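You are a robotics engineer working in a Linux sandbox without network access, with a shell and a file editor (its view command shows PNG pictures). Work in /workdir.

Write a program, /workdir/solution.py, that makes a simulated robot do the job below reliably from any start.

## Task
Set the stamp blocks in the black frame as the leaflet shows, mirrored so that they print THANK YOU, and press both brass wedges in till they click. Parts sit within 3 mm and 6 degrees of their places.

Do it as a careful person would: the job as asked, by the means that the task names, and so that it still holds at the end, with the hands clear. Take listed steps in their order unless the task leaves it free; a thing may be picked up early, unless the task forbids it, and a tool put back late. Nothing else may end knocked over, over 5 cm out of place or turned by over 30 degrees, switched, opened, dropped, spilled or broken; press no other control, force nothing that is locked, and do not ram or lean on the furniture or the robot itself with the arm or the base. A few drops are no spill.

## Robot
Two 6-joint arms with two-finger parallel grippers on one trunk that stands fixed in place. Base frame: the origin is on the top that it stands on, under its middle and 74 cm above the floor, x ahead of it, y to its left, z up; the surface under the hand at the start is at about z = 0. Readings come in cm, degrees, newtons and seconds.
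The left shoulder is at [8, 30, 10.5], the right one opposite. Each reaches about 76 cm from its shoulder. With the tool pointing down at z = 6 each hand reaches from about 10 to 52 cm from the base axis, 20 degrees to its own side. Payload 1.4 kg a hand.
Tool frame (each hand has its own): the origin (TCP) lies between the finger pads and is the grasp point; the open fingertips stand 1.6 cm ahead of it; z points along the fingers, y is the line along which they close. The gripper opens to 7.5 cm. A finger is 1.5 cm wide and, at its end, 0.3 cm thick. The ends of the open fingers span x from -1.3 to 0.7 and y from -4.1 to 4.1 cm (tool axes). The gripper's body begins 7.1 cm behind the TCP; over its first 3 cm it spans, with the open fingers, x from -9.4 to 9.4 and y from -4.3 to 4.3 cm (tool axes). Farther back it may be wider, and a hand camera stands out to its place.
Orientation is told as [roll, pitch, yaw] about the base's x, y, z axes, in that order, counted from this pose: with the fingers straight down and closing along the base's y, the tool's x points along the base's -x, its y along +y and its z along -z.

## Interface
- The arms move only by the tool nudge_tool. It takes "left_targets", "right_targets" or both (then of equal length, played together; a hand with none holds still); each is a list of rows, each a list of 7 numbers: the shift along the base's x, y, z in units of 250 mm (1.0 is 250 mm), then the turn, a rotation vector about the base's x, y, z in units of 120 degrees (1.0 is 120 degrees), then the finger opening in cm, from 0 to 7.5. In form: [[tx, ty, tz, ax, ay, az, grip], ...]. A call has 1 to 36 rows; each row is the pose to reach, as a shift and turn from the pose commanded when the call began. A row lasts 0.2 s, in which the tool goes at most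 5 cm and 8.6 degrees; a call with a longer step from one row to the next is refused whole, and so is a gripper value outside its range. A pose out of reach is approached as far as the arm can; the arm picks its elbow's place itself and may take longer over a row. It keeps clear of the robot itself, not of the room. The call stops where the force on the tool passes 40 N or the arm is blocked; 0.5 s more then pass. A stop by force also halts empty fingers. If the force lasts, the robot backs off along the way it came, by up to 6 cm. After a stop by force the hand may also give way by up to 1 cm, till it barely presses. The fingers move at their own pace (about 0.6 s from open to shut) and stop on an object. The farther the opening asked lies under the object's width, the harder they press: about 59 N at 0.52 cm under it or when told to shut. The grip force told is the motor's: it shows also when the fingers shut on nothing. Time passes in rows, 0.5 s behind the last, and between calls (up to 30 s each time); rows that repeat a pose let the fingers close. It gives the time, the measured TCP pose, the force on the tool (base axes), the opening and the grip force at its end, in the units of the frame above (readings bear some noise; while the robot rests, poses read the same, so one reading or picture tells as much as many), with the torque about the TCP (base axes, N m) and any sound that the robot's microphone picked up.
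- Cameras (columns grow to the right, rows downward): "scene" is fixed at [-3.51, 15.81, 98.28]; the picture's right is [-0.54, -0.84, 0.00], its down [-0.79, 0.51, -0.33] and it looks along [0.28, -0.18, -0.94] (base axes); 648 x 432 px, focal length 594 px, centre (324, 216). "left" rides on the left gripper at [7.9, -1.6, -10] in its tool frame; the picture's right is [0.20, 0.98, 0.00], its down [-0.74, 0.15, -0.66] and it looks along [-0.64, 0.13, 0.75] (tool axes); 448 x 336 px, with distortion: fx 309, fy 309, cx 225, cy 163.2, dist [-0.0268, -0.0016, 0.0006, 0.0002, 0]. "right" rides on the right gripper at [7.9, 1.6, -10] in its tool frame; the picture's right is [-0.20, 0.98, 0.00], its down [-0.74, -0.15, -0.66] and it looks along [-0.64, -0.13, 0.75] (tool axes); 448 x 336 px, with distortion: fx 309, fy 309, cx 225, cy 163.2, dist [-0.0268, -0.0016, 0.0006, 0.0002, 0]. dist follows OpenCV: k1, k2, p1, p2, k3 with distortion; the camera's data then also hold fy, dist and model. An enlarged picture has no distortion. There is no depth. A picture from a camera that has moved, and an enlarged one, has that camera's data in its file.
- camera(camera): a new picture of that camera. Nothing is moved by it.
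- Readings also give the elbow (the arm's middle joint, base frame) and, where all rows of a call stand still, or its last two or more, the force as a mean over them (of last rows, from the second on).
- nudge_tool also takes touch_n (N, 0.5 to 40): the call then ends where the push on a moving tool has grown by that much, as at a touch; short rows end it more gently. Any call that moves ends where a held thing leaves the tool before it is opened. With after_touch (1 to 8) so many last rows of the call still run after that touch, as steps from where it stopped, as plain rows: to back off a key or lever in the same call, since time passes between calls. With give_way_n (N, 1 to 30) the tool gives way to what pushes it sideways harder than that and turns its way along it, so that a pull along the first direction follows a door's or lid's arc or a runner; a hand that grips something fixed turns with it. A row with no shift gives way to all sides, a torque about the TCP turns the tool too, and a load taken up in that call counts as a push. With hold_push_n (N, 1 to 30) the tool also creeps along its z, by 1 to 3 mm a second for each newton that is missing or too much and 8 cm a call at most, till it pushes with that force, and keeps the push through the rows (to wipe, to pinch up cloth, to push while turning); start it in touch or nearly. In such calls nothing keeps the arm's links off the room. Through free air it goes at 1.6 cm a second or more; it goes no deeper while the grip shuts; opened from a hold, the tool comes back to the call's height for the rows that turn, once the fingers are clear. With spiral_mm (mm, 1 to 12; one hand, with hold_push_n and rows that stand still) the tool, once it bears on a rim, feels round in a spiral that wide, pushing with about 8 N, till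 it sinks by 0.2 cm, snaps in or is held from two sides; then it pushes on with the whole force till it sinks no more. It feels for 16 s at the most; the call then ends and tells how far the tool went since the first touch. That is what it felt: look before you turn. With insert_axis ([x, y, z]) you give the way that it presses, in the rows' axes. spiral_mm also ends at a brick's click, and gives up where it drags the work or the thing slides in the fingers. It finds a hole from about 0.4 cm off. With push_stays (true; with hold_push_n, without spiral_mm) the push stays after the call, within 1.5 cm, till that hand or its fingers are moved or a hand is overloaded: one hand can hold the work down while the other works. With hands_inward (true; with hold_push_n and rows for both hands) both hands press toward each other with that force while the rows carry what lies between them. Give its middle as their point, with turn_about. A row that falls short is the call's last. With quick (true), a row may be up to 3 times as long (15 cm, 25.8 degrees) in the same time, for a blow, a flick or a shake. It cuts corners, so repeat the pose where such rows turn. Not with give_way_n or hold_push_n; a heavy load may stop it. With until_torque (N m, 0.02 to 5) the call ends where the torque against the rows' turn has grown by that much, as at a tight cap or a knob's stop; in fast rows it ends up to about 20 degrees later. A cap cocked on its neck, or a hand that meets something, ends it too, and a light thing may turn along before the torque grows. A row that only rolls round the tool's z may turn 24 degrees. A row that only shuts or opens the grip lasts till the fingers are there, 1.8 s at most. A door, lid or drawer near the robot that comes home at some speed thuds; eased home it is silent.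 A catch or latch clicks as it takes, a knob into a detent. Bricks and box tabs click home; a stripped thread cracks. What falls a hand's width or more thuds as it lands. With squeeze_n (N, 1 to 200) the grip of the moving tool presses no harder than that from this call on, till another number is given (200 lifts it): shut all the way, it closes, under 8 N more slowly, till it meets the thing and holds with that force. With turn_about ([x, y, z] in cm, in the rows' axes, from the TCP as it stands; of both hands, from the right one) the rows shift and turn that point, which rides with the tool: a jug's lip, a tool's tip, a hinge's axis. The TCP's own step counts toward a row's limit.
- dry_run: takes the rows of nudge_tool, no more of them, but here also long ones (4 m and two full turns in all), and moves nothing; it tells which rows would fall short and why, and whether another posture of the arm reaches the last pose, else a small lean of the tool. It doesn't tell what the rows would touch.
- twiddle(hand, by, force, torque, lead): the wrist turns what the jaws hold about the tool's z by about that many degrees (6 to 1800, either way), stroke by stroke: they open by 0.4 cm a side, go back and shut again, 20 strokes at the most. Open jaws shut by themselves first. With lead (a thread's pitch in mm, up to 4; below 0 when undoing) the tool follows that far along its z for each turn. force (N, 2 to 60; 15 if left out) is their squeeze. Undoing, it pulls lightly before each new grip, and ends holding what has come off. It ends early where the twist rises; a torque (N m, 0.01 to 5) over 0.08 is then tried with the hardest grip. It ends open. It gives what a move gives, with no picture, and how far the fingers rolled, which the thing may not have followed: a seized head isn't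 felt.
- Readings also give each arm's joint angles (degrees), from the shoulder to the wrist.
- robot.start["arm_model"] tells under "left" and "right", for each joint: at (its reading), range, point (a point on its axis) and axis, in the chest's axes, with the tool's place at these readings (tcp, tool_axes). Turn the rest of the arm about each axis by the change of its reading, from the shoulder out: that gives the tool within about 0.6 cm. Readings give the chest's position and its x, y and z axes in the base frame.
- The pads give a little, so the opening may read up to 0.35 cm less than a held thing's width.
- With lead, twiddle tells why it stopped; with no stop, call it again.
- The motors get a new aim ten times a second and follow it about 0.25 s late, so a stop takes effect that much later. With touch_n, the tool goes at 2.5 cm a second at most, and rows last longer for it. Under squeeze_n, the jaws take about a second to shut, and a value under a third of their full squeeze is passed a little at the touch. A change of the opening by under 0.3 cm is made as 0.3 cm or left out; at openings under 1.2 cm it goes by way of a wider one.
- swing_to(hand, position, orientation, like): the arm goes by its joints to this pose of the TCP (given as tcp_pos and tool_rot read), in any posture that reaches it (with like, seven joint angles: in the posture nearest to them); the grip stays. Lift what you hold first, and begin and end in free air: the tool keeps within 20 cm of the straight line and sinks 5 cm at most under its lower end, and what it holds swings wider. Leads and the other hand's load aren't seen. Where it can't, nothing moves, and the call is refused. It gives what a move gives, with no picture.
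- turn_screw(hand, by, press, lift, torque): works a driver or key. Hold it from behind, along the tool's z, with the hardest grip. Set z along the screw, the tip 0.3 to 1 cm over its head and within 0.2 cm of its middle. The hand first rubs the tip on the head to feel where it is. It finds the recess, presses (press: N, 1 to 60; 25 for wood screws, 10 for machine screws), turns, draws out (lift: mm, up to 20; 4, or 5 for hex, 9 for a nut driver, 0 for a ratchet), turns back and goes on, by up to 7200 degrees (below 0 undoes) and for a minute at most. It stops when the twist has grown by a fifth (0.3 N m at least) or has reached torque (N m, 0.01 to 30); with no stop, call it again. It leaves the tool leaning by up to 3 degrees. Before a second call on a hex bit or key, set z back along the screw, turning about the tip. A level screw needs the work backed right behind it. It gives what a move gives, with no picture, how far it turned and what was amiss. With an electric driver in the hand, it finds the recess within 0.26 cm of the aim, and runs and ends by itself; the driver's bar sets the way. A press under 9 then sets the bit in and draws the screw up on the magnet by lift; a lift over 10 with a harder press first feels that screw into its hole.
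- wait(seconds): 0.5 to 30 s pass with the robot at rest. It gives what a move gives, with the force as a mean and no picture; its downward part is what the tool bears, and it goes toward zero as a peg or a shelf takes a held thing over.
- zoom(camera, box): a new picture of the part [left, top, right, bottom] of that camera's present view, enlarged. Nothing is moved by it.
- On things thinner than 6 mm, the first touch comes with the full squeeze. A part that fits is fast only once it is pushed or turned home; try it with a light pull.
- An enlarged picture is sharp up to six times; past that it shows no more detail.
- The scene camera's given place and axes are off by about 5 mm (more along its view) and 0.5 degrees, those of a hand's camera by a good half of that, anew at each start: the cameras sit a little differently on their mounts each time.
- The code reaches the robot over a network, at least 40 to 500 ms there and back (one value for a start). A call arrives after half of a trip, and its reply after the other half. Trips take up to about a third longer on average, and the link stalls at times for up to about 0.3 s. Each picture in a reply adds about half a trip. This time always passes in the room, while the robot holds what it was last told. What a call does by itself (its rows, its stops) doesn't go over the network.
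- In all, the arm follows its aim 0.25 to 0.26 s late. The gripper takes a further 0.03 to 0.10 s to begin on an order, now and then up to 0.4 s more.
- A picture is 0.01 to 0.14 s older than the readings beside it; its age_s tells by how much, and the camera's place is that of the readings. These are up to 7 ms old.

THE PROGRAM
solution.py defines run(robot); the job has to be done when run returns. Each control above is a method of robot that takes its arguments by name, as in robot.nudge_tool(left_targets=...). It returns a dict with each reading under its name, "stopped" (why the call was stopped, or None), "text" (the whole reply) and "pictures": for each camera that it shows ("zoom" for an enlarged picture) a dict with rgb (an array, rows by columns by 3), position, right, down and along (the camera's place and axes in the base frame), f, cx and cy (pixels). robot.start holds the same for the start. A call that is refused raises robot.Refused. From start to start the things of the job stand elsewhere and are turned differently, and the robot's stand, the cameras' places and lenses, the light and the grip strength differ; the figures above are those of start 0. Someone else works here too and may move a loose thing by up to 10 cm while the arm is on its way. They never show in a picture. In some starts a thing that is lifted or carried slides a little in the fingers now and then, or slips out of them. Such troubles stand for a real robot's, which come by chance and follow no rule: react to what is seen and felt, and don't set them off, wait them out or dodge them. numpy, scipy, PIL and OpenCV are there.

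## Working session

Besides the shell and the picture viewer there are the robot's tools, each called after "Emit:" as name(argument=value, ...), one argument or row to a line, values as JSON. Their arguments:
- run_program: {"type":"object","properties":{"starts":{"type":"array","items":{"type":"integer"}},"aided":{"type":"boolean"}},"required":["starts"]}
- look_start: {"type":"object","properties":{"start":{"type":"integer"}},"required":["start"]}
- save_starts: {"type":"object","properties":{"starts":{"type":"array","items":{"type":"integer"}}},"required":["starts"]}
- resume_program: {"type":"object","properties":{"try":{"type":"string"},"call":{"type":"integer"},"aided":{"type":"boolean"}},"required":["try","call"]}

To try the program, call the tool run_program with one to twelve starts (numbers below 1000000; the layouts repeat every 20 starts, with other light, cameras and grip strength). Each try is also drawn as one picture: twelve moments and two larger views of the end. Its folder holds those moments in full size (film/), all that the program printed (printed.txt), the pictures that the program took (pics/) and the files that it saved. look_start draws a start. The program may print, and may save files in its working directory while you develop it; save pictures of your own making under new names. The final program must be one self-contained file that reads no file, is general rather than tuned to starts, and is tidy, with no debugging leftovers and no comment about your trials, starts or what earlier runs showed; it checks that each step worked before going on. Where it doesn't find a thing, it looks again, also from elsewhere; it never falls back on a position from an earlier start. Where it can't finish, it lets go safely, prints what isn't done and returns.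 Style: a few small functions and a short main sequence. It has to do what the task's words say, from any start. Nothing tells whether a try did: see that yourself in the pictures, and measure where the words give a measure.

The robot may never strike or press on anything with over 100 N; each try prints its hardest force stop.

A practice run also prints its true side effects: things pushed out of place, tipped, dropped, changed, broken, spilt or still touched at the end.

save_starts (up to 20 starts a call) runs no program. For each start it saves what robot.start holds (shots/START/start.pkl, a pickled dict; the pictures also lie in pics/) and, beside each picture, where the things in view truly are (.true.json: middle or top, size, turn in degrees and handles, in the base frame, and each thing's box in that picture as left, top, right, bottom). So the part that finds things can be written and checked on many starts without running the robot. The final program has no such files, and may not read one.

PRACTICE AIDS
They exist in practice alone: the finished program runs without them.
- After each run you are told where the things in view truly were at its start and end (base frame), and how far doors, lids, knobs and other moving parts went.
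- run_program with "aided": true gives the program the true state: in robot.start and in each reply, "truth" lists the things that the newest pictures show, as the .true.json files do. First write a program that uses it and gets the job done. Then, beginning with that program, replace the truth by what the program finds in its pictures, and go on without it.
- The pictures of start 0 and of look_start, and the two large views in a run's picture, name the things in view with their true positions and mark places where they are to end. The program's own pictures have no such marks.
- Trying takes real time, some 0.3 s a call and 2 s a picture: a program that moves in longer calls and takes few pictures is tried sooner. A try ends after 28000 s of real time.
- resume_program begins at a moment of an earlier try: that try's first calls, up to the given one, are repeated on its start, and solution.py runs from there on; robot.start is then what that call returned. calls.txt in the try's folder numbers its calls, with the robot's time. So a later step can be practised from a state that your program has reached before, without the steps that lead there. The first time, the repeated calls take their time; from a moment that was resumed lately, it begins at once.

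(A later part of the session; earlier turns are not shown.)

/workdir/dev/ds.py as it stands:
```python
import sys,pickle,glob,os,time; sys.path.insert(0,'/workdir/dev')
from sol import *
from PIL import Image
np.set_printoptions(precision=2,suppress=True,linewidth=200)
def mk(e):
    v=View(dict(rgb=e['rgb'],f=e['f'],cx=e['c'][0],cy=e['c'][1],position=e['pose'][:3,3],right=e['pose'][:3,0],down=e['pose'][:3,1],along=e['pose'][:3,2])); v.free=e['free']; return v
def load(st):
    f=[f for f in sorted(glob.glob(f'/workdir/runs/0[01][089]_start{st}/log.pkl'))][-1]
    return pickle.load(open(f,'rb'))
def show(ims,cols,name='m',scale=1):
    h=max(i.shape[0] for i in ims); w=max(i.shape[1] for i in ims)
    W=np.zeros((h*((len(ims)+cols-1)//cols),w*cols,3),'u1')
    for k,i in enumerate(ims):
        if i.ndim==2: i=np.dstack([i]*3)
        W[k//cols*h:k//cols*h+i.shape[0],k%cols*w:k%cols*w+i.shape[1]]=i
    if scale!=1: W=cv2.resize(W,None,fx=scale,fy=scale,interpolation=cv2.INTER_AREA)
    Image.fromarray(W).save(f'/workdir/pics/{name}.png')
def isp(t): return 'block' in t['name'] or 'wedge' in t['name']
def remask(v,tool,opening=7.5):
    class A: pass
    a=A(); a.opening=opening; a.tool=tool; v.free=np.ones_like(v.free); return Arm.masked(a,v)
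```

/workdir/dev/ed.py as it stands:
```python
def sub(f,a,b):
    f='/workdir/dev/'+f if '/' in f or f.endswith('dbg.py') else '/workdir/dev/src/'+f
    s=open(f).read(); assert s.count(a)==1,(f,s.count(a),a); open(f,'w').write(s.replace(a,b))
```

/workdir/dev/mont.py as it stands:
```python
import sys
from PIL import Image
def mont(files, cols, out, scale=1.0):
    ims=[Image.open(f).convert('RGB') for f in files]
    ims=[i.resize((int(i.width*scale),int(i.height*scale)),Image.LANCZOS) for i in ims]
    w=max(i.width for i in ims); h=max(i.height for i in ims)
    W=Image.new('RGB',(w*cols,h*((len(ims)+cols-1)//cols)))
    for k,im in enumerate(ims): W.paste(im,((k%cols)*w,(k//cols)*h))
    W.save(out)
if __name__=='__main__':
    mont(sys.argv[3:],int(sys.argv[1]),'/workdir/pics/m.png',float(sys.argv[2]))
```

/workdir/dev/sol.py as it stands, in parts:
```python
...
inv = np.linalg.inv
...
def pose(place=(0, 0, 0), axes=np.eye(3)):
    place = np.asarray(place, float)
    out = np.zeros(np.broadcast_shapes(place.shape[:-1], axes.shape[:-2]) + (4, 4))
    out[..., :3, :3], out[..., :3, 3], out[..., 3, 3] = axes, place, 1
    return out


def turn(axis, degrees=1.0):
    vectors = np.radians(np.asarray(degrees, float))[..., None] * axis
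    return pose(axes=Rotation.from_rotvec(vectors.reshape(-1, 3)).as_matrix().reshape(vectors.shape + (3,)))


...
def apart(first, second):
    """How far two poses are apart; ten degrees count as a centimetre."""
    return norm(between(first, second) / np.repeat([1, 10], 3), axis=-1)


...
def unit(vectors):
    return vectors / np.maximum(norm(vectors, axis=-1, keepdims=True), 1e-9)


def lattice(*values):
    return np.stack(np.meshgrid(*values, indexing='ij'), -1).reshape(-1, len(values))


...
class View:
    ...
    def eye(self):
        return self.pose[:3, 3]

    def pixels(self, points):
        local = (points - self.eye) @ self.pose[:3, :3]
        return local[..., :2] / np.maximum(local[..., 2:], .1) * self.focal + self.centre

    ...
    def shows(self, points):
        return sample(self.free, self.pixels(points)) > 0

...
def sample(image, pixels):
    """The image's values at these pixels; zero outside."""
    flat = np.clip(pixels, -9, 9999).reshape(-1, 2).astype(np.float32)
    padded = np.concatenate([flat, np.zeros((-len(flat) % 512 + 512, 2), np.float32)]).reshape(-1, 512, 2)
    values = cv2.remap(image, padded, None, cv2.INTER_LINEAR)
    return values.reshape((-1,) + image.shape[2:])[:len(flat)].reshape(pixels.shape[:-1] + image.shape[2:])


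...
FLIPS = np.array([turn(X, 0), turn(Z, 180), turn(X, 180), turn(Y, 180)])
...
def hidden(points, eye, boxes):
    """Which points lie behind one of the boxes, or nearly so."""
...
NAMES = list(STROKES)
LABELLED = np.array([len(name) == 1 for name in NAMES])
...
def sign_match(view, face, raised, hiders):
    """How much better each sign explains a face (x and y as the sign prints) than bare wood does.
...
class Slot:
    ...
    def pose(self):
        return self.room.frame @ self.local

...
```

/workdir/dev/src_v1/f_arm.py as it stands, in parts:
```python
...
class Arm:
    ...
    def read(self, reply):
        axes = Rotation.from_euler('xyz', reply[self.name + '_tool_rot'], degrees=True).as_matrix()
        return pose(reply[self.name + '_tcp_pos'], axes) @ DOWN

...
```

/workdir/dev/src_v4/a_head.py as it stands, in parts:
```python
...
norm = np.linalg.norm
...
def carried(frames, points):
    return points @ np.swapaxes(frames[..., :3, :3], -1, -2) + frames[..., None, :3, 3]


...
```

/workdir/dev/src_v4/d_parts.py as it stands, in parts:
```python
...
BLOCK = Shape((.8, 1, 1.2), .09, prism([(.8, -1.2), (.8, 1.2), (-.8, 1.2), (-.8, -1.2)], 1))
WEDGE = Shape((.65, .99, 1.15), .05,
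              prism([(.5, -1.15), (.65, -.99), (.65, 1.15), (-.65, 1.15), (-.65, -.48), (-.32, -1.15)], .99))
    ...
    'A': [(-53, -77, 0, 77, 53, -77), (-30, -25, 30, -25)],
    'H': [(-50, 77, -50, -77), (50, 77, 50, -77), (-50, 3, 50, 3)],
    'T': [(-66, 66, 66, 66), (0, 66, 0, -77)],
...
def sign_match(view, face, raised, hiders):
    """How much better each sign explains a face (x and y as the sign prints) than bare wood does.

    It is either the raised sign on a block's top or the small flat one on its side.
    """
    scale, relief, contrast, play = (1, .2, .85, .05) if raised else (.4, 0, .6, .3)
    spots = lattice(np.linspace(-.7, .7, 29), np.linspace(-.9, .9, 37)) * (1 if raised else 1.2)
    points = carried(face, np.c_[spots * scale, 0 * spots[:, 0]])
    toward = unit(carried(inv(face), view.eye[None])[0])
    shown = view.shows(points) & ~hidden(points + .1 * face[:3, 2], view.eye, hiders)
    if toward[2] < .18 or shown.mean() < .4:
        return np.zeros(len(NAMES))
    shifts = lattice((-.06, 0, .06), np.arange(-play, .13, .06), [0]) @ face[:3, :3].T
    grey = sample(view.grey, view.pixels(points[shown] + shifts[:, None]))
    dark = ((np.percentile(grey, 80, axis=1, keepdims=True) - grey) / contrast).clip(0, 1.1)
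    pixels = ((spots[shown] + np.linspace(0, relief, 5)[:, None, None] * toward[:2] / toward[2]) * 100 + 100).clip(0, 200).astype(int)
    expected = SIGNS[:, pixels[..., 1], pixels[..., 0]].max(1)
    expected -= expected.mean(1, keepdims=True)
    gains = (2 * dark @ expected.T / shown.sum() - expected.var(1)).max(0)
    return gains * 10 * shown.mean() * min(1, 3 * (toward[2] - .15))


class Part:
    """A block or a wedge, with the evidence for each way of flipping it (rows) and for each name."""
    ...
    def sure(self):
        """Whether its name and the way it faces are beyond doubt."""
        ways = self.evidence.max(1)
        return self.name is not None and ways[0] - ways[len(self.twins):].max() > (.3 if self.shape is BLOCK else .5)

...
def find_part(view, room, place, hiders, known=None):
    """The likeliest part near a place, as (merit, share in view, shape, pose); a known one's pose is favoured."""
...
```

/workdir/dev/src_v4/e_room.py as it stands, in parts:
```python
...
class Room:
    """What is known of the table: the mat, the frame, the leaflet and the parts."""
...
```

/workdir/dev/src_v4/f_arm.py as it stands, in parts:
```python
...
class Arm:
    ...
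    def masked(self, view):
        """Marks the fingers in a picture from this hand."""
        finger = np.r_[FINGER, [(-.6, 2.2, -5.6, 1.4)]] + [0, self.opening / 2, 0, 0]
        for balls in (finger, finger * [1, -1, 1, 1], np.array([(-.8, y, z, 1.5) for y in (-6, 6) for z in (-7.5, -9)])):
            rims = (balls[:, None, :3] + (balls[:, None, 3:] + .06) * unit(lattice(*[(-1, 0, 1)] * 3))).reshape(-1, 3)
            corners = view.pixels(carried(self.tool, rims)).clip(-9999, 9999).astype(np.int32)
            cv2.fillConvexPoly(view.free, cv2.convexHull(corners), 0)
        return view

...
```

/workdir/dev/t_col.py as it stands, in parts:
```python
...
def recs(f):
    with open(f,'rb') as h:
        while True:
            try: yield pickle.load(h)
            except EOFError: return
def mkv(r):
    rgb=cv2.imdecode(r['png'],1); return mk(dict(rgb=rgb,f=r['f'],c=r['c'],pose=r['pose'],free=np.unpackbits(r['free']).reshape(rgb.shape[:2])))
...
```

View /workdir/pics/m.png

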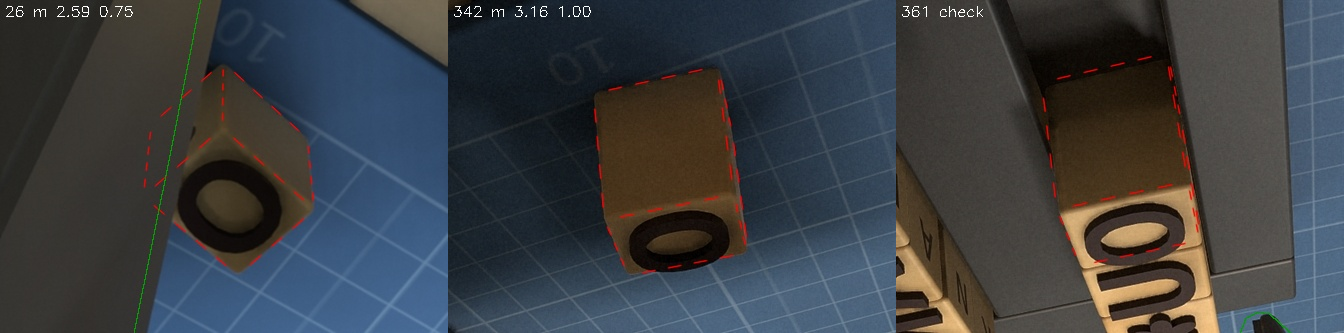

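```bash
cd /workdir/dev && cat t_col.py | head -40; cat t_find.py; cat ed.py; cat build.py; ls ../runs | tr '\n' ' '
```

```text
from ds import *
def recs(f):
    with open(f,'rb') as h:
        while True:
            try: yield pickle.load(h)
            except EOFError: return
def mkv(r):
    rgb=cv2.imdecode(r['png'],1); return mk(dict(rgb=rgb,f=r['f'],c=r['c'],pose=r['pose'],free=np.unpackbits(r['free']).reshape(rgb.shape[:2])))
if __name__=='__main__':
  out={0:[],1:[]}
  def add(v,P,w):
    pts=P+lattice(*[np.linspace(-.45,.45,5)]*3); pts=pts[v.shows(pts)]
    if len(pts)<100: return
    r,g,b=sample(v.shade,v.pixels(pts)).T
    out[w].append([np.mean(g-b>.58)*1.2+.4*np.mean(g>5.55)]+[np.mean(2*g-r-b>t) for t in (.15,.2,.25,.3)]+[np.mean(g-b-.5*(r-g)>t) for t in (.3,.35,.4)]+[np.median(r),np.median(g),np.median(b)])
  for st in range(20):
    D=load(st)
    for e in D['log']:
        for z in e['zooms']:
            t=D['truth'][z['i']]; add(mk(z),carried(D['W'],np.array([t['centre']],float))[0],int('wedge' in t['name']))
  for f in glob.glob('/workdir/runs/012_*/views.pkl'):
    for r in recs(f):
        if r['kind']=='find':
            T=[t for t in r['truth'] if isp(t)]
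            if not T: continue
            P=carried(r['W'],np.array([t['centre'] for t in T],float)); i=norm(P-r['place'],axis=1).argmin()
            if norm(P[i]-r['place'])<1.5: add(mkv(r),P[i],int('wedge' in T[i]['name']))
  for w in (0,1): print(w,len(out[w])); print(np.percentile(out[w],[0,1,3,10,50,90,97,99,100],axis=0))
from t_col import *
from multiprocessing import Pool
F=pickle.load(open('finds.pkl','rb'))
def one(r):
    v=mkv(r); room=Room(r['mat']); room.frame=r['frame']; k=None
    if r['known']: k=Part(WEDGE if r['known'][0] else BLOCK,r['known'][1])
    m,sh,shape,f=find_part(v,room,r['place'],r['hiders'],k)
    ok=m>=.55 and sh>=(.3 if k else .65)
    if r['t'] is None: return (r['st'],r['call'],ok,m,np.nan,np.nan,sh,k is not None),f,shape is WEDGE
    e=norm(f[:3,3]+(0 if shape is WEDGE else .1*f[:3,2])-r['c3']); e=min(e,norm(f[:3,3]-(0 if shape is WEDGE else .1*f[:3,2])-r['c3']))
    t=np.degrees(np.arccos(abs(f[2,2]).clip(0,1))); tt=min(r['t']['tilt'],180-r['t']['tilt'])
    return (r['st'],r['call'],ok,m,e+9*((shape is WEDGE)!=('wedge' in r['t']['name'])),abs(t-tt),sh,k is not None),f,shape is WEDGE
if __name__=='__main__':
    with Pool(2) as p: out=p.map(one,F)
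    pickle.dump(out,open('finds_out.pkl','wb')); E=np.array([o[0] for o in out],float); has=~np.isnan(E[:,4]); ok=E[:,2]>0
    print('none there',(~has).sum(),'accepted',(ok&~has).sum(),E[ok&~has][:,[0,1,3]].tolist())
    print('there',has.sum(),'rejected',(has&~ok).sum(),'known rejected',E[has&~ok&(E[:,7]>0)][:,[0,1,3,4,6]].round(2).tolist())
    bad=has&ok&((E[:,4]>.35)|(E[:,5]>8)); print('bad',bad.sum()); print(E[bad][:,[0,1,3,4,5,6,7]]); print('err',np.percentile(E[has&ok,4],[50,90,99]))
def sub(f,a,b):
    f='/workdir/dev/'+f if '/' in f or f.endswith('dbg.py') else '/workdir/dev/src/'+f
    s=open(f).read(); assert s.count(a)==1,(f,s.count(a),a); open(f,'w').write(s.replace(a,b))
import glob,sys
s=''.join(open(f).read() for f in sorted(glob.glob('/workdir/dev/src/*.py'))).rstrip()+'\n'
open('/workdir/dev/sol.py','w').write(s)
if len(sys.argv)>1: open('/workdir/solution.py','w').write(s+(open(sys.argv[1]).read() if sys.argv[1]!='final' else ''))
002_start1 003_start0 004_start0 005_start0 005_start1 005_start11 005_start2 005_start4 005_start6 006_start0 006_start13 006_start3 007_start13 008_start0 009_start1 009_start10 009_start2 009_start3 009_start4 009_start5 009_start6 009_start7 009_start8 009_start9 010_start11 010_start12 010_start13 010_start14 010_start15 010_start16 010_start17 010_start18 010_start19 010_start6 011_start0 012_start0 012_start1 012_start7 013_start0 013_start13 013_start17 013_start3 013_start8 014_start0 014_start13 015_start0 015_start1 015_start10 015_start11 015_start12 015_start3 015_start4 015_start5 015_start6 015_start7 015_start8 015_start9 016_start0 016_start4 016_start9 017_start0 017_start1 017_start10 017_start11 017_start12 017_start3 017_start4 017_start5 017_start6 017_start7 017_start8 017_start9 018_start12 018_start13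 018_start14 018_start4 018_start9 019_start100 019_start101 019_start13 019_start14 019_start15 019_start16 019_start17 019_start18 019_start19 019_start2 019_start6 019_start7 
```

```bash
cd /workdir/dev && python3 build.py && cat > t_sym0.py <<'E'
# collect block views with fitted pose + truth
from t_col import *
from multiprocessing import Pool
def one(f):
    out=[]
    for r in recs(f):
        if r['kind']!='find' or not r['truth']: continue
        T=[t for t in r['truth'] if 'block' in t['name']]
        if not T: continue
        P=carried(r['W'],np.array([t['centre'] for t in T],float)); i=norm(P-r['place'],axis=1).argmin()
        if norm(P[i]-r['place'])>1.5: continue
        v=mkv(r); room=Room(r['mat']); room.frame=r['frame']; k=None
        if r['known']: k=Part(WEDGE if r['known'][0] else BLOCK,r['known'][1])
        m,sh,shape,fd=find_part(v,room,r['place'],r['hiders'],k)
        if shape is BLOCK and m>=.55 and sh>=(.3 if k else .65) and norm(fd[:3,3]-P[i])<.6:
            out.append(dict(r,found=fd,t=T[i],st=f.split('/')[-2]))
    return out
if __name__=='__main__':
    with Pool(2) as p: R=sum(p.map(one,glob.glob('/workdir/runs/01[79]_*/views.pkl'),1),[])
    pickle.dump(R,open('blocks.pkl','wb')); print(len(R)); print(R[0]['t'])
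E
time OMP_NUM_THREADS=1 OPENBLAS_NUM_THREADS=1 python3 t_sym0.py
```

```text
951
{'name': 'letter block', 'centre': [22.4, 18.0, 1.9], 'size': [1.6, 2.0, 2.6], 'yaw': -113.0, 'tilt': 0, 'foot_top_z': [0.6, 3.2]}
real	2m34.224s
user	4m45.352s
sys	0m1.155s
```

```bash
cd /workdir/dev && cat > t_sym1.py <<'E'
from t_col import *
import sol
R=pickle.load(open('blocks.pkl','rb'))
rows=[]
for r in R:
    if r['t']['tilt']>3: continue
    v=mkv(r); want=r['W']@pose(r['t']['centre'])@turn(Z,r['t']['yaw'])
    F=r['found']@FLIPS; f=F[apart(F,want).argmin()]
    if apart(f,want)>1: continue
    ra=np.array([sol.sign_match(v,g@pose(1.2*Z,np.diag([-1,1,1])),True,r['hiders']) for g in f@FLIPS[:2]])
    la=np.array([sol.sign_match(v,g@pose([0,-1,.585])@turn(X,90),False,r['hiders'])*LABELLED for g in f@FLIPS[:2]])
    n=(ra+la).max(0).argmax()
    tw=unit(carried(inv(f),v.eye[None])[0])
    if NAMES[n] in 'NHO': rows.append((NAMES[n],r['st'],r['call'],ra[0,n]-ra[1,n],la[0,n],la[1,n],tw[1],ra[:,n].max()))
for n in 'NHO':
    A=np.array([x[3:] for x in rows if x[0]==n]); print(n,len(A),'raised diff',np.percentile(A[:,0],[0,5,25,50,75,95,100]).round(2),'label diff',np.percentile(A[:,1]-A[:,2],[0,5,25,50,75,95,100]).round(2))
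A=np.array([x[3:] for x in rows])
for lo,hi in ((-1,-.5),(-.5,-.35),(-.35,-.25),(-.25,-.18),(-.18,.18),(.18,.25),(.25,.35),(.35,.5),(.5,1)):
    s=(A[:,3]>lo)&(A[:,3]<=hi); print(lo,hi,s.sum(),np.percentile((A[:,1]-A[:,2])[s],[0,10,50,90,100]).round(2) if s.any() else '')
print([x[:3]+(round(x[3],2),round(x[4]-x[5],2)) for x in rows if x[4]-x[5]<-.02])
E
OMP_NUM_THREADS=1 python3 t_sym1.py
```

```text
N 78 raised diff [-0.1  -0.07 -0.03  0.    0.04  0.07  0.08] label diff [-0.07  0.    0.    0.    1.5   1.98  2.09]
H 75 raised diff [-0.11 -0.03  0.03  0.06  0.07  0.1   0.13] label diff [0.   0.   0.   0.   1.39 1.67 1.95]
O 67 raised diff [-0.1  -0.07 -0.03  0.01  0.05  0.08  0.1 ] label diff [-0.52  0.    0.    0.    1.17  1.56  1.6 ]
-1 -0.5 17 [1.19 1.39 1.79 2.02 2.09]
-0.5 -0.35 25 [0.57 0.95 1.37 1.53 1.71]
-0.35 -0.25 13 [-0.52 -0.09  0.24  0.42  0.73]
-0.25 -0.18 8 [-0.05 -0.02  0.    0.07  0.18]
-0.18 0.18 103 [0. 0. 0. 0. 0.]
0.18 0.25 5 [0.   0.06 0.16 0.25 0.26]
0.25 0.35 6 [0.41 0.42 0.49 0.58 0.61]
0.35 0.5 19 [0.92 1.04 1.25 1.51 1.54]
0.5 1 24 [1.47 1.54 1.57 1.7  1.72]
[('O', '017_start0', 16, np.float64(-0.06), np.float64(-0.05)), ('O', '019_start100', 16, np.float64(-0.04), np.float64(-0.09)), ('O', '019_start13', 26, np.float64(-0.04), np.float64(-0.52)), ('N', '019_start101', 41, np.float64(0.03), np.float64(-0.07))]
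```

```bash
cd /workdir/dev && cat > t_sym2.py <<'E'
from t_col import *
import sol
R=pickle.load(open('blocks.pkl','rb'))
rows=[]
for r in R:
    v=mkv(r)
    for g in r['found']@FLIPS:
        face=g@pose([0,-1,.585])@turn(X,90)
        spots = lattice(np.linspace(-.7, .7, 29), np.linspace(-.9, .9, 37))*1.2
        points = carried(face, np.c_[spots * .4, 0 * spots[:, 0]]); toward = unit(carried(inv(face), v.eye[None])[0])
        shown = v.shows(points) & ~hidden(points + .1 * face[:3, 2], v.eye, r['hiders'])
        if toward[2]<.18 or shown.mean()<.4: continue
        w=sample(v.warmth,v.pixels(points[shown]))
        rows.append((r['st'],r['call'],(w>.29).mean(),(w>.2).mean(),np.percentile(w,35),shown.mean(),toward[2]))
A=np.array([x[2:] for x in rows]); print(len(A)); print(np.percentile(A,[0,.5,1,2,5,10,50],axis=0).round(2))
for x in sorted(rows,key=lambda x:x[4])[:24]: print(x[:2],np.round(x[2:],2))
E
OMP_NUM_THREADS=1 python3 t_sym2.py
```

```text
1094
[[ 0.    0.   -0.04  0.51  0.18]
 [ 0.    0.    0.06  0.85  0.19]
 [ 0.    0.04  0.11  0.97  0.19]
 [ 0.    0.18  0.17  1.    0.21]
 [ 0.1   0.92  0.24  1.    0.24]
 [ 0.82  1.    0.31  1.    0.29]
 [ 1.    1.    0.5   1.    0.53]]
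('017_start6', 9) [ 0.    0.   -0.04  1.    0.25]
('017_start5', 301) [ 0.    0.   -0.01  1.    0.22]
('017_start6', 19) [0.   0.   0.02 1.   0.19]
('017_start6', 444) [0.   0.   0.03 1.   0.59]
('017_start9', 16) [0.   0.   0.05 1.   0.29]
('017_start6', 9) [0.   0.01 0.06 1.   0.27]
('019_start18', 36) [0.   0.   0.06 1.   0.22]
('019_start18', 116) [0.   0.   0.08 1.   0.39]
('017_start9', 16) [0.01 0.18 0.1  1.   0.31]
('019_start18', 36) [0.   0.02 0.11 1.   0.23]
('019_start100', 662) [0.   0.05 0.11 1.   0.38]
('019_start100', 10) [0.   0.   0.11 1.   0.21]
('019_start13', 26) [0.27 0.33 0.12 0.88 0.3 ]
('017_start9', 206) [0.   0.03 0.14 1.   0.61]
('017_start10', 220) [0.   0.06 0.14 1.   0.37]
('019_start13', 26) [0.07 0.18 0.15 0.73 0.29]
('017_start5', 301) [0.   0.04 0.15 1.   0.23]
('019_start6', 8) [0.   0.08 0.16 1.   0.37]
('017_start1', 33) [0.   0.18 0.16 1.   0.43]
('017_start0', 11) [0.   0.22 0.16 1.   0.21]
('019_start18', 116) [0.   0.09 0.16 1.   0.42]
('019_start101', 70) [0.   0.24 0.17 1.   0.4 ]
('019_start100', 355) [0.03 0.11 0.17 0.99 0.67]
('017_start6', 12) [0.   0.1  0.17 1.   0.24]
```

```bash
cd /workdir/dev && python3 - <<'E'
from ed import sub
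sub('f_arm.py','(balls[:, None, 3:] + .06)','(balls[:, None, 3:] + .25)')
sub('d_parts.py',"ways[0] - ways[len(self.twins):].max() > (.3 if self.shape is BLOCK else .5)","ways[0] - ways[len(self.twins):].max() > .55")
sub('d_parts.py',"    scale, relief, contrast, play = (1, .2, .85, .05) if raised else (.4, 0, .6, .3)\n","    scale, relief, contrast, slides = (1, .2, .85, (-.06, 0, .06)) if raised else (.4, 0, .6, np.arange(-.3, .13, .06))\n")
sub('d_parts.py',"np.arange(-play, .13, .06), [0])","slides, [0])")
sub('d_parts.py',"(-50, 3, 50, 3)","(-50, 0, 50, 0)")
E
python3 build.py; OMP_NUM_THREADS=1 python3 t_sym1.py | head -3; cd ..; for s in 15 17 18 19; do echo "--- $s"; grep -n -A16 "==== lock" runs/019_start$s/dbg.txt | cut -c1-170 | grep -v -E "advance|examine|take|grip|measure"; done
```

```text
N 78 raised diff [-0.07 -0.06 -0.03 -0.01  0.01  0.04  0.06] label diff [-0.07  0.    0.    0.    1.5   1.98  2.09]
H 75 raised diff [-0.07 -0.05 -0.02  0.    0.01  0.03  0.07] label diff [0.   0.   0.   0.   1.38 1.68 1.89]
O 67 raised diff [-0.04 -0.02 -0.01  0.    0.02  0.04  0.05] label diff [-0.52  0.    0.    0.    1.17  1.56  1.6 ]
--- 15
181: 259   504  ==== lock wedge cpu 61
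182- 259   504   press
183- 261   507    frame sup 1.92 sh 0.79 [ 0.06  0.04 -0.15] err [0.   0.02 0.  ] yaw -90/-90.0 tilt 0/0
184- 262   509    tip [0.72 0.05 4.16] F [-0.6 -0.1  0.4] 1 
185- 263   511     tip [ 0.64 -0.01  1.95] F [-0.4  0.6  0.4] 5 
186- 264   513    tip [ 0.72 -0.11  1.3 ] F [-0.1 -0.   3.8] 4 
187- 265   514    tip [ 0.68 -0.37  1.02] F [ 0.1  0.8 15.9] 5 
188- 266   516    TEXT heard: snap
189- 266   516    tip [ 0.53 -0.33  0.86] F [ 0.5 -0.7 22.1] 3 
196- 274   526     reach 1 [ 0.02 -0.04  0.03  0.01  0.18  0.17]
--
341: 456   912  ==== lock wedge cpu 121
342- 456   912   press
343- 458   918    frame sup 4.46 sh 0.76 [ 0.07 -0.07 -0.05] err [0.03 0.   0.  ] yaw -90/-90.0 tilt 0/0
344- 459   920    tip [ 0.12 -0.08  4.18] F [-0.1 -1.6 -0.6] 1 
345- 460   922     tip [0.21 0.04 1.93] F [-0.5  0.5  0.6] 5 
346- 461   923    tip [0.37 0.06 1.25] F [-1.6  0.7  4.7] 4 
347- 462   925    tip [ 0.57 -0.    1.03] F [ 0.5  0.2 15. ] 5 
348- 463   926    tip [ 0.63 -0.02  0.9 ] F [ 0.4  0.3 21.3] 3 
349- 464   928    tip [ 0.79 -0.15  0.67] F [-0.9  0.7 27.1] 3 
350- 465   929    tip [ 0.81 -0.23  0.35] F [-0.7 -0.2 32.5] 3 
351- 466   930    STOPPED stopped in row 3 (right hand): the force on the tool passed its limit at 41 N (the readings are from after the stop); the commanded pose is now 
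352- 466   930    TROUBLE in nudge the hand was stopped
353- 466   930   press
354- 472   941    frame sup 0.54 sh 0.74 [0.04 0.04 0.12] err [-0.03  0.04  0.  ] yaw -90/-90.0 tilt 0/0
355- 473   944    tip [0.9  0.07 3.05] F [-0.4  1.2  0.8] 1 
356- 474   945     tip [0.74 0.04 1.77] F [ 0.3 -0.   0.6] 3 
357- 475   946    tip [ 0.82 -0.    1.25] F [-0.4  0.2  4.7] 3 
--- 17
159: 236   480  ==== lock wedge cpu 49
160- 236   480   press
161- 238   484    frame sup 2.98 sh 0.79 [ 0.01 -0.04 -0.06] err [-0.02  0.03  0.  ] yaw -90/-90.0 tilt 0/0
162- 239   486    tip [0.51 0.21 4.47] F [ 0.4 -1.  -1.3] 1 
163- 240   488     tip [0.59 0.03 1.79] F [0.3 0.3 0.2] 5 
164- 241   490    tip [ 0.58 -0.08  1.23] F [ 0.5 -0.8  2.2] 4 
165- 242   492    TEXT heard: snap
166- 242   492    tip [ 0.46 -0.26  0.9 ] F [-1.4  0.1 15.6] 6 
173- 250   505     reach 1 [ 0.02 -0.11  0.02 -0.03 -0.01 -0.1 ]
175- 252   509    place slot
--
327: 443   909  ==== lock wedge cpu 99
328- 443   909   press
329- 445   916    frame sup 5.44 sh 0.69 [-0.04 -0.06  0.09] err [-0.06  0.01  0.  ] yaw -90/-90.0 tilt 0/0
330- 446   918    tip [0.12 0.22 4.32] F [-0.2  0.4 -0.1] 1 
331- 447   920     tip [ 0.33 -0.01  1.91] F [-0.2 -0.9  0.1] 5 
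332- 448   921    tip [0.44 0.06 1.2 ] F [-0.8 -0.   4. ] 4 
333- 449   923    tip [0.73 0.03 0.92] F [ 0.6 -0.1 15.3] 5 
334- 450   924    tip [0.77 0.03 0.81] F [-0.5  1.9 21.8] 3 
335- 451   926    tip [ 0.9  -0.11  0.62] F [-0.7  0.2 27.9] 3 
336- 452   927    tip [ 0.95 -0.16  0.24] F [-1.8  0.2 32.6] 3 
337- 453   928    STOPPED stopped in row 3 (right hand): the force on the tool passed its limit at 40 N (the readings are from after the stop); the commanded pose is now 
338- 453   928    TROUBLE in nudge the hand was stopped
339- 453   928   press
340- 459   939    frame sup 1.39 sh 0.73 [0.02 0.03 0.08] err [-0.03  0.04  0.  ] yaw -90/-90.0 tilt 0/0
341- 460   942    tip [0.86 0.05 2.73] F [1.1 0.5 0.1] 1 
342- 461   943     tip [0.73 0.04 1.59] F [ 2.5 -2.1 -0.1] 3 
343- 462   944     tip [0.66 0.01 1.68] F [ 0.6  0.4 -0.4] 2 
--- 18
168: 230   492  ==== lock wedge cpu 51
169- 230   492   press
170- 232   499    frame sup 4.34 sh 0.51 [-0.03  0.06 -0.04] err [-0.04  0.02  0.  ] yaw -90/-90.0 tilt 0/0
171- 233   501    tip [0.28 0.08 4.18] F [ 3.  -3.7 -2.2] 1 
172- 234   503     tip [0.15 0.06 1.87] F [ 0.1 -0.3  0.8] 5 
173- 235   505    tip [0.28 0.14 1.31] F [-1.1 -0.4  4.1] 3 
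174- 236   507    tip [0.28 0.23 1.16] F [ 0.6 -0.7 14.8] 5 
175- 237   508    TEXT heard: snap
176- 237   508    tip [0.2  0.24 1.09] F [ 1.7 -2.3 22.2] 3 
183- 248   532     reach 3 [ 0.02  0.01  0.09 -0.13  0.27  0.05]
--
328: 434   946  ==== lock wedge cpu 100
329- 434   946   press
330- 436   953    frame sup 4.64 sh 0.74 [-0.01 -0.04  0.4 ] err [-0.06  0.    0.  ] yaw -90/-90.0 tilt 0/0
331- 437   955    tip [0.21 0.08 4.05] F [ 0.5  0.3 -0.7] 1 
332- 438   957     tip [0.22 0.09 1.9 ] F [-0.1  0.6  0.7] 4 
333- 439   959    tip [0.41 0.18 1.3 ] F [-1.   0.2  3.5] 3 
334- 440   960    tip [0.48 0.29 1.17] F [ 1.5  0.1 14.8] 4 
335- 441   962    tip [0.5  0.29 1.08] F [ 2.  -0.4 20.9] 3 
336- 442   964    tip [0.56 0.32 0.9 ] F [ 1.4 -1.6 26.7] 3 
337- 443   965    tip [0.67 0.23 0.63] F [ 0.9 -0.6 32.6] 3 
338- 444   966    STOPPED stopped in row 3 (right hand): the force on the tool passed its limit at 43 N (the readings are from after the stop); the commanded pose is now 
339- 444   966    TROUBLE in nudge the hand was stopped
340- 444   966   press
341- 450   979    frame sup 0.82 sh 0.76 [0.06 0.05 0.04] err [-0.    0.05  0.  ] yaw -90/-90.0 tilt 0/0
342- 451   982    tip [0.51 0.61 3.04] F [ 1.  -1.3 -0.3] 1 
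343- 452   983     tip [0.65 0.14 1.86] F [ 0.7 -0.1  0.7] 3 
344- 453   985    tip [0.62 0.07 1.26] F [-0.3  0.5  3.7] 3 
--- 19
197: 288   684  ==== lock wedge cpu 85
198- 288   684   press
199- 290   691    frame sup 3.81 sh 0.50 [-0.03  0.05 -0.14] err [-0.05  0.01  0.  ] yaw -90/-90.0 tilt 0/0
200- 291   694    tip [0.16 0.17 4.23] F [ 0.7 -0.8 -1.3] 1 
201- 292   696     tip [0.22 0.06 1.89] F [ 0.1 -0.5  0. ] 5 
202- 293   697    tip [ 0.43 -0.04  1.23] F [-0.9  0.4  4.1] 4 
203- 294   699    tip [0.71 0.02 0.99] F [-0.9  0.  15. ] 5 
204- 295   701    tip [0.79 0.03 0.85] F [ 1.7 -2.  20.1] 3 
205- 296   702    tip [ 0.9  -0.07  0.65] F [-0.8  0.4 26.9] 3 
206- 297   704    tip [ 0.98 -0.12  0.27] F [-1.7  0.9 32.8] 3 
207- 298   706    STOPPED stopped in row 3 (right hand): the force on the tool passed its limit at 41 N (the readings are from after the stop); the commanded pose is now 
208- 298   706    TROUBLE in nudge the hand was stopped
209- 298   706   press
210- 304   718    frame sup -0.76 sh 0.78 [0.03 0.01 0.12] err [-0.02  0.02  0.  ] yaw -90/-90.0 tilt 0/0
211- 305   721    tip [0.84 0.21 2.94] F [-0.2  0.3  1. ] 1 
212- 306   723     tip [0.72 0.12 1.57] F [-0.3  0.1  1.1] 3 
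213- 307   724     tip [ 0.77 -0.04  1.66] F [ 2.3 -1.  -1.7] 2 
--
394: 573  1351  ==== lock wedge cpu 153
395- 573  1351   press
396- 575  1357    frame sup 2.17 sh 0.73 [-0.02 -0.   -0.3 ] err [0.03 0.02 0.  ] yaw -90/-90.0 tilt 0/0
397- 576  1360    tip [0.17 0.11 4.31] F [ 1.5 -0.6 -0.8] 1 
398- 577  1362     tip [0.28 0.08 1.81] F [-0.9 -0.2  1.4] 5 
399- 578  1363    tip [0.27 0.06 1.22] F [-1.  -0.3  3.5] 3 
400- 579  1365    tip [0.42 0.06 1.02] F [-0.2  1.4 15.3] 5 
401- 580  1367    TEXT heard: snap
402- 580  1367    tip [0.34 0.04 0.93] F [-0.3  0.2 22. ] 3 
403- 582  1371  clear_away
404- 583  1375  end cpu 154
```

```bash
cd /workdir && python3 - <<'E'
import re,glob
for f in sorted(glob.glob('runs/019_*/dbg.txt')):
    L=open(f).read().splitlines(); i=0
    for i,l in enumerate(L):
        if l.split()[2:3]==['press']:
            out=[]
            for m in L[i+1:i+16]:
                w=m.split()
                if w[2] in('====','press','clear_away'): break
                if w[2]=='tip':
                    v=[float(x) for x in re.findall(r'-?\d+\.\d*',m.split('tip')[1])]
                    if v[2]<1.5: out.append('(%.2f %.2f %.2f|%.0f)'%(v[0],v[1],v[2],v[5]))
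                elif 'snap' in m: out.append('SNAP')
                elif 'STOPPED' in m: out.append('STOP'+('L' if 'left' in m else 'R'))
            print(f.split('/')[1][9:],l.split()[0],' '.join(out))
E
sed -n 1,3p runs/019_start15/calls.txt | cut -c1-200; grep -E "^ *46[0-6]" runs/019_start15/calls.txt | cut -c1-300
```

```text
100 532 (0.48 0.07 1.27|4) SNAP (0.48 0.15 1.03|18)
100 785 (0.35 0.09 1.24|3) SNAP (0.43 0.19 1.04|15)
101 833 (0.60 -0.05 1.29|5) SNAP (0.53 -0.14 1.07|17)
101 1038 (0.52 -0.05 1.27|4) SNAP (0.48 -0.14 1.10|18)
13 288 (0.64 -0.11 1.23|3) SNAP (0.53 -0.24 0.98|16)
13 493 (0.28 0.06 1.22|4) SNAP (0.36 0.06 0.98|14)
14 272 (0.57 -0.01 1.29|2) SNAP (0.54 -0.05 1.03|18)
14 508 (0.34 -0.06 1.24|5) SNAP (0.46 0.05 1.02|16)
15 259 (0.72 -0.11 1.30|4) (0.68 -0.37 1.02|16) SNAP (0.53 -0.33 0.86|22)
15 456 (0.37 0.06 1.25|5) (0.57 -0.00 1.03|15) (0.63 -0.02 0.90|21) (0.79 -0.15 0.67|27) (0.81 -0.23 0.35|32) STOPR
15 466 (0.82 -0.00 1.25|5) (0.83 -0.14 1.05|17) (0.83 -0.23 0.91|21) (0.98 -0.37 0.64|27) (0.99 -0.39 0.31|34) STOPR
15 480 (0.15 -0.13 1.07|4) (-0.02 -0.31 0.75|16) (-0.07 -0.39 0.51|20) SNAP (-0.20 -0.50 -0.03|26)
16 321 (0.16 0.14 1.25|6) (0.05 0.16 1.05|16) (0.02 0.16 0.91|22) SNAP (-0.06 0.01 0.66|28)
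16 525 (0.15 0.08 1.23|6) (-0.04 0.17 1.04|16) (-0.09 0.20 0.97|22) SNAP (-0.17 0.13 0.72|26)
17 236 (0.58 -0.08 1.23|2) SNAP (0.46 -0.26 0.90|16)
17 443 (0.44 0.06 1.20|4) (0.73 0.03 0.92|15) (0.77 0.03 0.81|22) (0.90 -0.11 0.62|28) (0.95 -0.16 0.24|33) STOPR
17 453 (0.59 -0.03 1.16|4) SNAP (0.50 -0.18 0.90|15) SNAP
18 230 (0.28 0.14 1.31|4) (0.28 0.23 1.16|15) SNAP (0.20 0.24 1.09|22)
18 434 (0.41 0.18 1.30|4) (0.48 0.29 1.17|15) (0.50 0.29 1.08|21) (0.56 0.32 0.90|27) (0.67 0.23 0.63|33) STOPR
18 444 (0.62 0.07 1.26|4) (0.56 -0.02 1.19|16) (0.53 -0.03 1.14|22) SNAP (0.55 -0.03 1.03|28)
19 288 (0.43 -0.04 1.23|4) (0.71 0.02 0.99|15) (0.79 0.03 0.85|20) (0.90 -0.07 0.65|27) (0.98 -0.12 0.27|33) STOPR
19 298 (0.74 -0.04 1.24|6) (0.76 -0.13 0.99|16) SNAP (0.70 -0.09 0.86|24)
19 573 (0.27 0.06 1.22|4) (0.42 0.06 1.02|15) SNAP (0.34 0.04 0.93|22)
2 281 (0.14 0.04 1.18|3) (0.15 0.10 0.99|14) SNAP (0.07 0.15 0.79|24)
2 500 (0.35 0.17 1.22|2) (0.41 0.24 1.08|16) SNAP (0.41 0.29 0.90|22)
6 258 (0.26 0.01 1.12|4) SNAP (0.29 0.12 0.98|17)
7 241 (0.65 -0.20 1.23|4) (0.67 -0.33 1.02|16) SNAP (0.62 -0.38 0.83|25)
7 456 (0.38 0.10 1.21|4) SNAP (0.49 0.20 0.97|17)
1 2.8 s nudge_tool
2 5.3 s nudge_tool
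3 5.5 s camera
460 921.9 s nudge_tool
461 923.4 s nudge_tool
462 925.2 s nudge_tool
463 926.5 s nudge_tool
464 927.8 s nudge_tool
465 929.1 s nudge_tool
466 930.4 s nudge_tool
```

```bash
cd /workdir/dev && cat > t_press.py <<'E'
from t_col import *
import re
for f in sorted(glob.glob('../runs/019_*/dbg.txt')):
    L=open(f).read().splitlines(); V={r['call']:r for r in recs(f.replace('dbg.txt','views.pkl')) if r['kind']=='frame'}
    for i,l in enumerate(L):
        if l.split()[2:3]==['press']:
            out=[]; c=int(L[i+1].split()[0]); r=V.get(c)
            if r is None: continue
            a=(inv(r['frame'])@r['pose']); tx=-a[:2,2]/norm(a[:2,2])
            for m in L[i+1:i+16]:
                w=m.split()
                if w[2] in('====','press','clear_away'): break
                if w[2]=='tip':
                    v=[float(x) for x in re.findall(r'-?\d+\.\d*',m.split('tip')[1])]
                    if v[2]<1.5: out.append('%.2f'%v[0])
                elif 'snap' in m: out.append('SNAP')
                elif 'STOPPED' in m: out.append('STOP')
            print(f.split('/')[2][9:],l.split()[0],'cam side',tx.round(1),'cam',a[:2,3].round(0),'frame',r['frame'][:2,3].round(),' '.join(out))
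E
OMP_NUM_THREADS=1 python3 t_press.py
```

```text
100 532 cam side [-0.2 -1. ] cam [ 3. -6.] frame [26. -1.] 0.48 SNAP 0.48
100 785 cam side [-0.2 -1. ] cam [  3. -10.] frame [26. -2.] 0.35 SNAP 0.43
101 833 cam side [ 1.  -0.2] cam [12.  1.] frame [31. -2.] 0.60 SNAP 0.53
101 1038 cam side [ 1.  -0.2] cam [12. -4.] frame [31. -1.] 0.52 SNAP 0.48
13 288 cam side [ 1.  -0.2] cam [12.  1.] frame [31. -1.] 0.64 SNAP 0.53
13 493 cam side [-0.2 -1. ] cam [  3. -10.] frame [31. -0.] 0.28 SNAP 0.36
14 272 cam side [ 1.  -0.2] cam [12.  1.] frame [25. -6.] 0.57 SNAP 0.54
14 508 cam side [-0.2 -1. ] cam [  3. -10.] frame [25. -6.] 0.34 SNAP 0.46
15 259 cam side [ 1.  -0.2] cam [13.  0.] frame [31. -6.] 0.72 0.68 SNAP 0.53
15 456 cam side [-0.2 -1. ] cam [  2. -11.] frame [31. -6.] 0.37 0.57 0.63 0.79 0.81 STOP
15 466 cam side [ 1.  -0.2] cam [13. -4.] frame [31. -6.] 0.82 0.83 0.83 0.98 0.99 STOP
15 480 cam side [-0.2  1. ] cam [2. 6.] frame [31. -6.] 0.15 -0.02 -0.07 SNAP -0.20
16 321 cam side [ 0.2 -1. ] cam [ 6. -6.] frame [30.  9.] 0.16 0.05 0.02 SNAP -0.06
16 525 cam side [ 0.2 -1. ] cam [  6. -10.] frame [30.  9.] 0.15 -0.04 -0.09 SNAP -0.17
17 236 cam side [ 1.  -0.2] cam [13.  1.] frame [30.  1.] 0.58 SNAP 0.46
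17 443 cam side [-0.2 -1. ] cam [  3. -10.] frame [30.  1.] 0.44 0.73 0.77 0.90 0.95 STOP
17 453 cam side [ 1.  -0.2] cam [13. -4.] frame [30.  1.] 0.59 SNAP 0.50 SNAP
18 230 cam side [-0.2 -1. ] cam [ 2. -6.] frame [21. -1.] 0.28 0.28 SNAP 0.20
18 434 cam side [-0.2 -1. ] cam [  3. -10.] frame [21. -1.] 0.41 0.48 0.50 0.56 0.67 STOP
18 444 cam side [ 1.  -0.2] cam [13. -3.] frame [21. -1.] 0.62 0.56 0.53 SNAP 0.55
19 288 cam side [-0.2 -1. ] cam [ 2. -6.] frame [26. -2.] 0.43 0.71 0.79 0.90 0.98 STOP
19 298 cam side [ 1.  -0.2] cam [13.  0.] frame [26. -2.] 0.74 0.76 SNAP 0.70
19 573 cam side [-0.2 -1. ] cam [  2. -10.] frame [26. -1.] 0.27 0.42 SNAP 0.34
2 281 cam side [ 0.2 -1. ] cam [ 6. -5.] frame [25.  6.] 0.14 0.15 SNAP 0.07
2 500 cam side [-0.2 -1. ] cam [  2. -10.] frame [25.  6.] 0.35 0.41 SNAP 0.41
6 258 cam side [-0.2 -1. ] cam [ 2. -5.] frame [21. -1.] 0.26 SNAP 0.29
7 241 cam side [ 1.  -0.2] cam [12.  0.] frame [32. -0.] 0.65 0.67 SNAP 0.62
7 456 cam side [-0.2 -1. ] cam [  3. -10.] frame [32. -0.] 0.38 SNAP 0.49
```

```bash
cd /workdir && sed -n 327,352p runs/019_start17/dbg.txt | cut -c1-420; grep -h -E "TEXT" runs/019_*/dbg.txt runs/017_*/dbg.txt | cut -c12- | sed 's/^ *//; s/[0-9]\+/N/g' | cut -c1-140 | sort | uniq -c | sort -rn | head -20
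```

```text
 443   909  ==== lock wedge cpu 99
 443   909   press
 445   916    frame sup 5.44 sh 0.69 [-0.04 -0.06  0.09] err [-0.06  0.01  0.  ] yaw -90/-90.0 tilt 0/0
 446   918    tip [0.12 0.22 4.32] F [-0.2  0.4 -0.1] 1 
 447   920     tip [ 0.33 -0.01  1.91] F [-0.2 -0.9  0.1] 5 
 448   921    tip [0.44 0.06 1.2 ] F [-0.8 -0.   4. ] 4 
 449   923    tip [0.73 0.03 0.92] F [ 0.6 -0.1 15.3] 5 
 450   924    tip [0.77 0.03 0.81] F [-0.5  1.9 21.8] 3 
 451   926    tip [ 0.9  -0.11  0.62] F [-0.7  0.2 27.9] 3 
 452   927    tip [ 0.95 -0.16  0.24] F [-1.8  0.2 32.6] 3 
 453   928    STOPPED stopped in row 3 (right hand): the force on the tool passed its limit at 40 N (the readings are from after the stop); the commanded pose is now the measured one
 453   928    TROUBLE in nudge the hand was stopped
 453   928   press
 459   939    frame sup 1.39 sh 0.73 [0.02 0.03 0.08] err [-0.03  0.04  0.  ] yaw -90/-90.0 tilt 0/0
 460   942    tip [0.86 0.05 2.73] F [1.1 0.5 0.1] 1 
 461   943     tip [0.73 0.04 1.59] F [ 2.5 -2.1 -0.1] 3 
 462   944     tip [0.66 0.01 1.68] F [ 0.6  0.4 -0.4] 2 
 463   945     tip [0.68 0.09 1.77] F [ 0.3 -0.4 -0.7] 2 
 464   946    tip [ 0.59 -0.03  1.16] F [ 0.2 -0.1  4.4] 3 
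 465   948    TEXT heard: snap
 465   948    tip [ 0.5  -0.18  0.9 ] F [ 1.3 -1.1 15.3] 5 
 466   950    TEXT heard: pop
 467   952     TEXT heard: snap
 467   952  clear_away
 468   957  end cpu 101
     45 TEXT heard: snap
     26 TEXT right hand out of reach, approached as far as the arm can: row N (row N: the arm would meet the robot's body; short by N.N cm and N.N d
      9 TEXT the right forearm leant on something, up to N N
      7 TEXT left hand out of reach, approached as far as the arm can: row N (row N: the arm would meet the robot's body; short by N.N cm and N.N de
      1 TEXT heard: pop
```

```bash
cd /workdir && python3 dev/mont.py 3 1 runs/019_start17/d0445_frame.jpg runs/019_start17/d0459_frame.jpg runs/019_start18/d0436_frame.jpg runs/019_start18/d0450_frame.jpg runs/019_start19/d0290_frame.jpg runs/019_start19/d0304_frame.jpg
```

```text
(no output)
```

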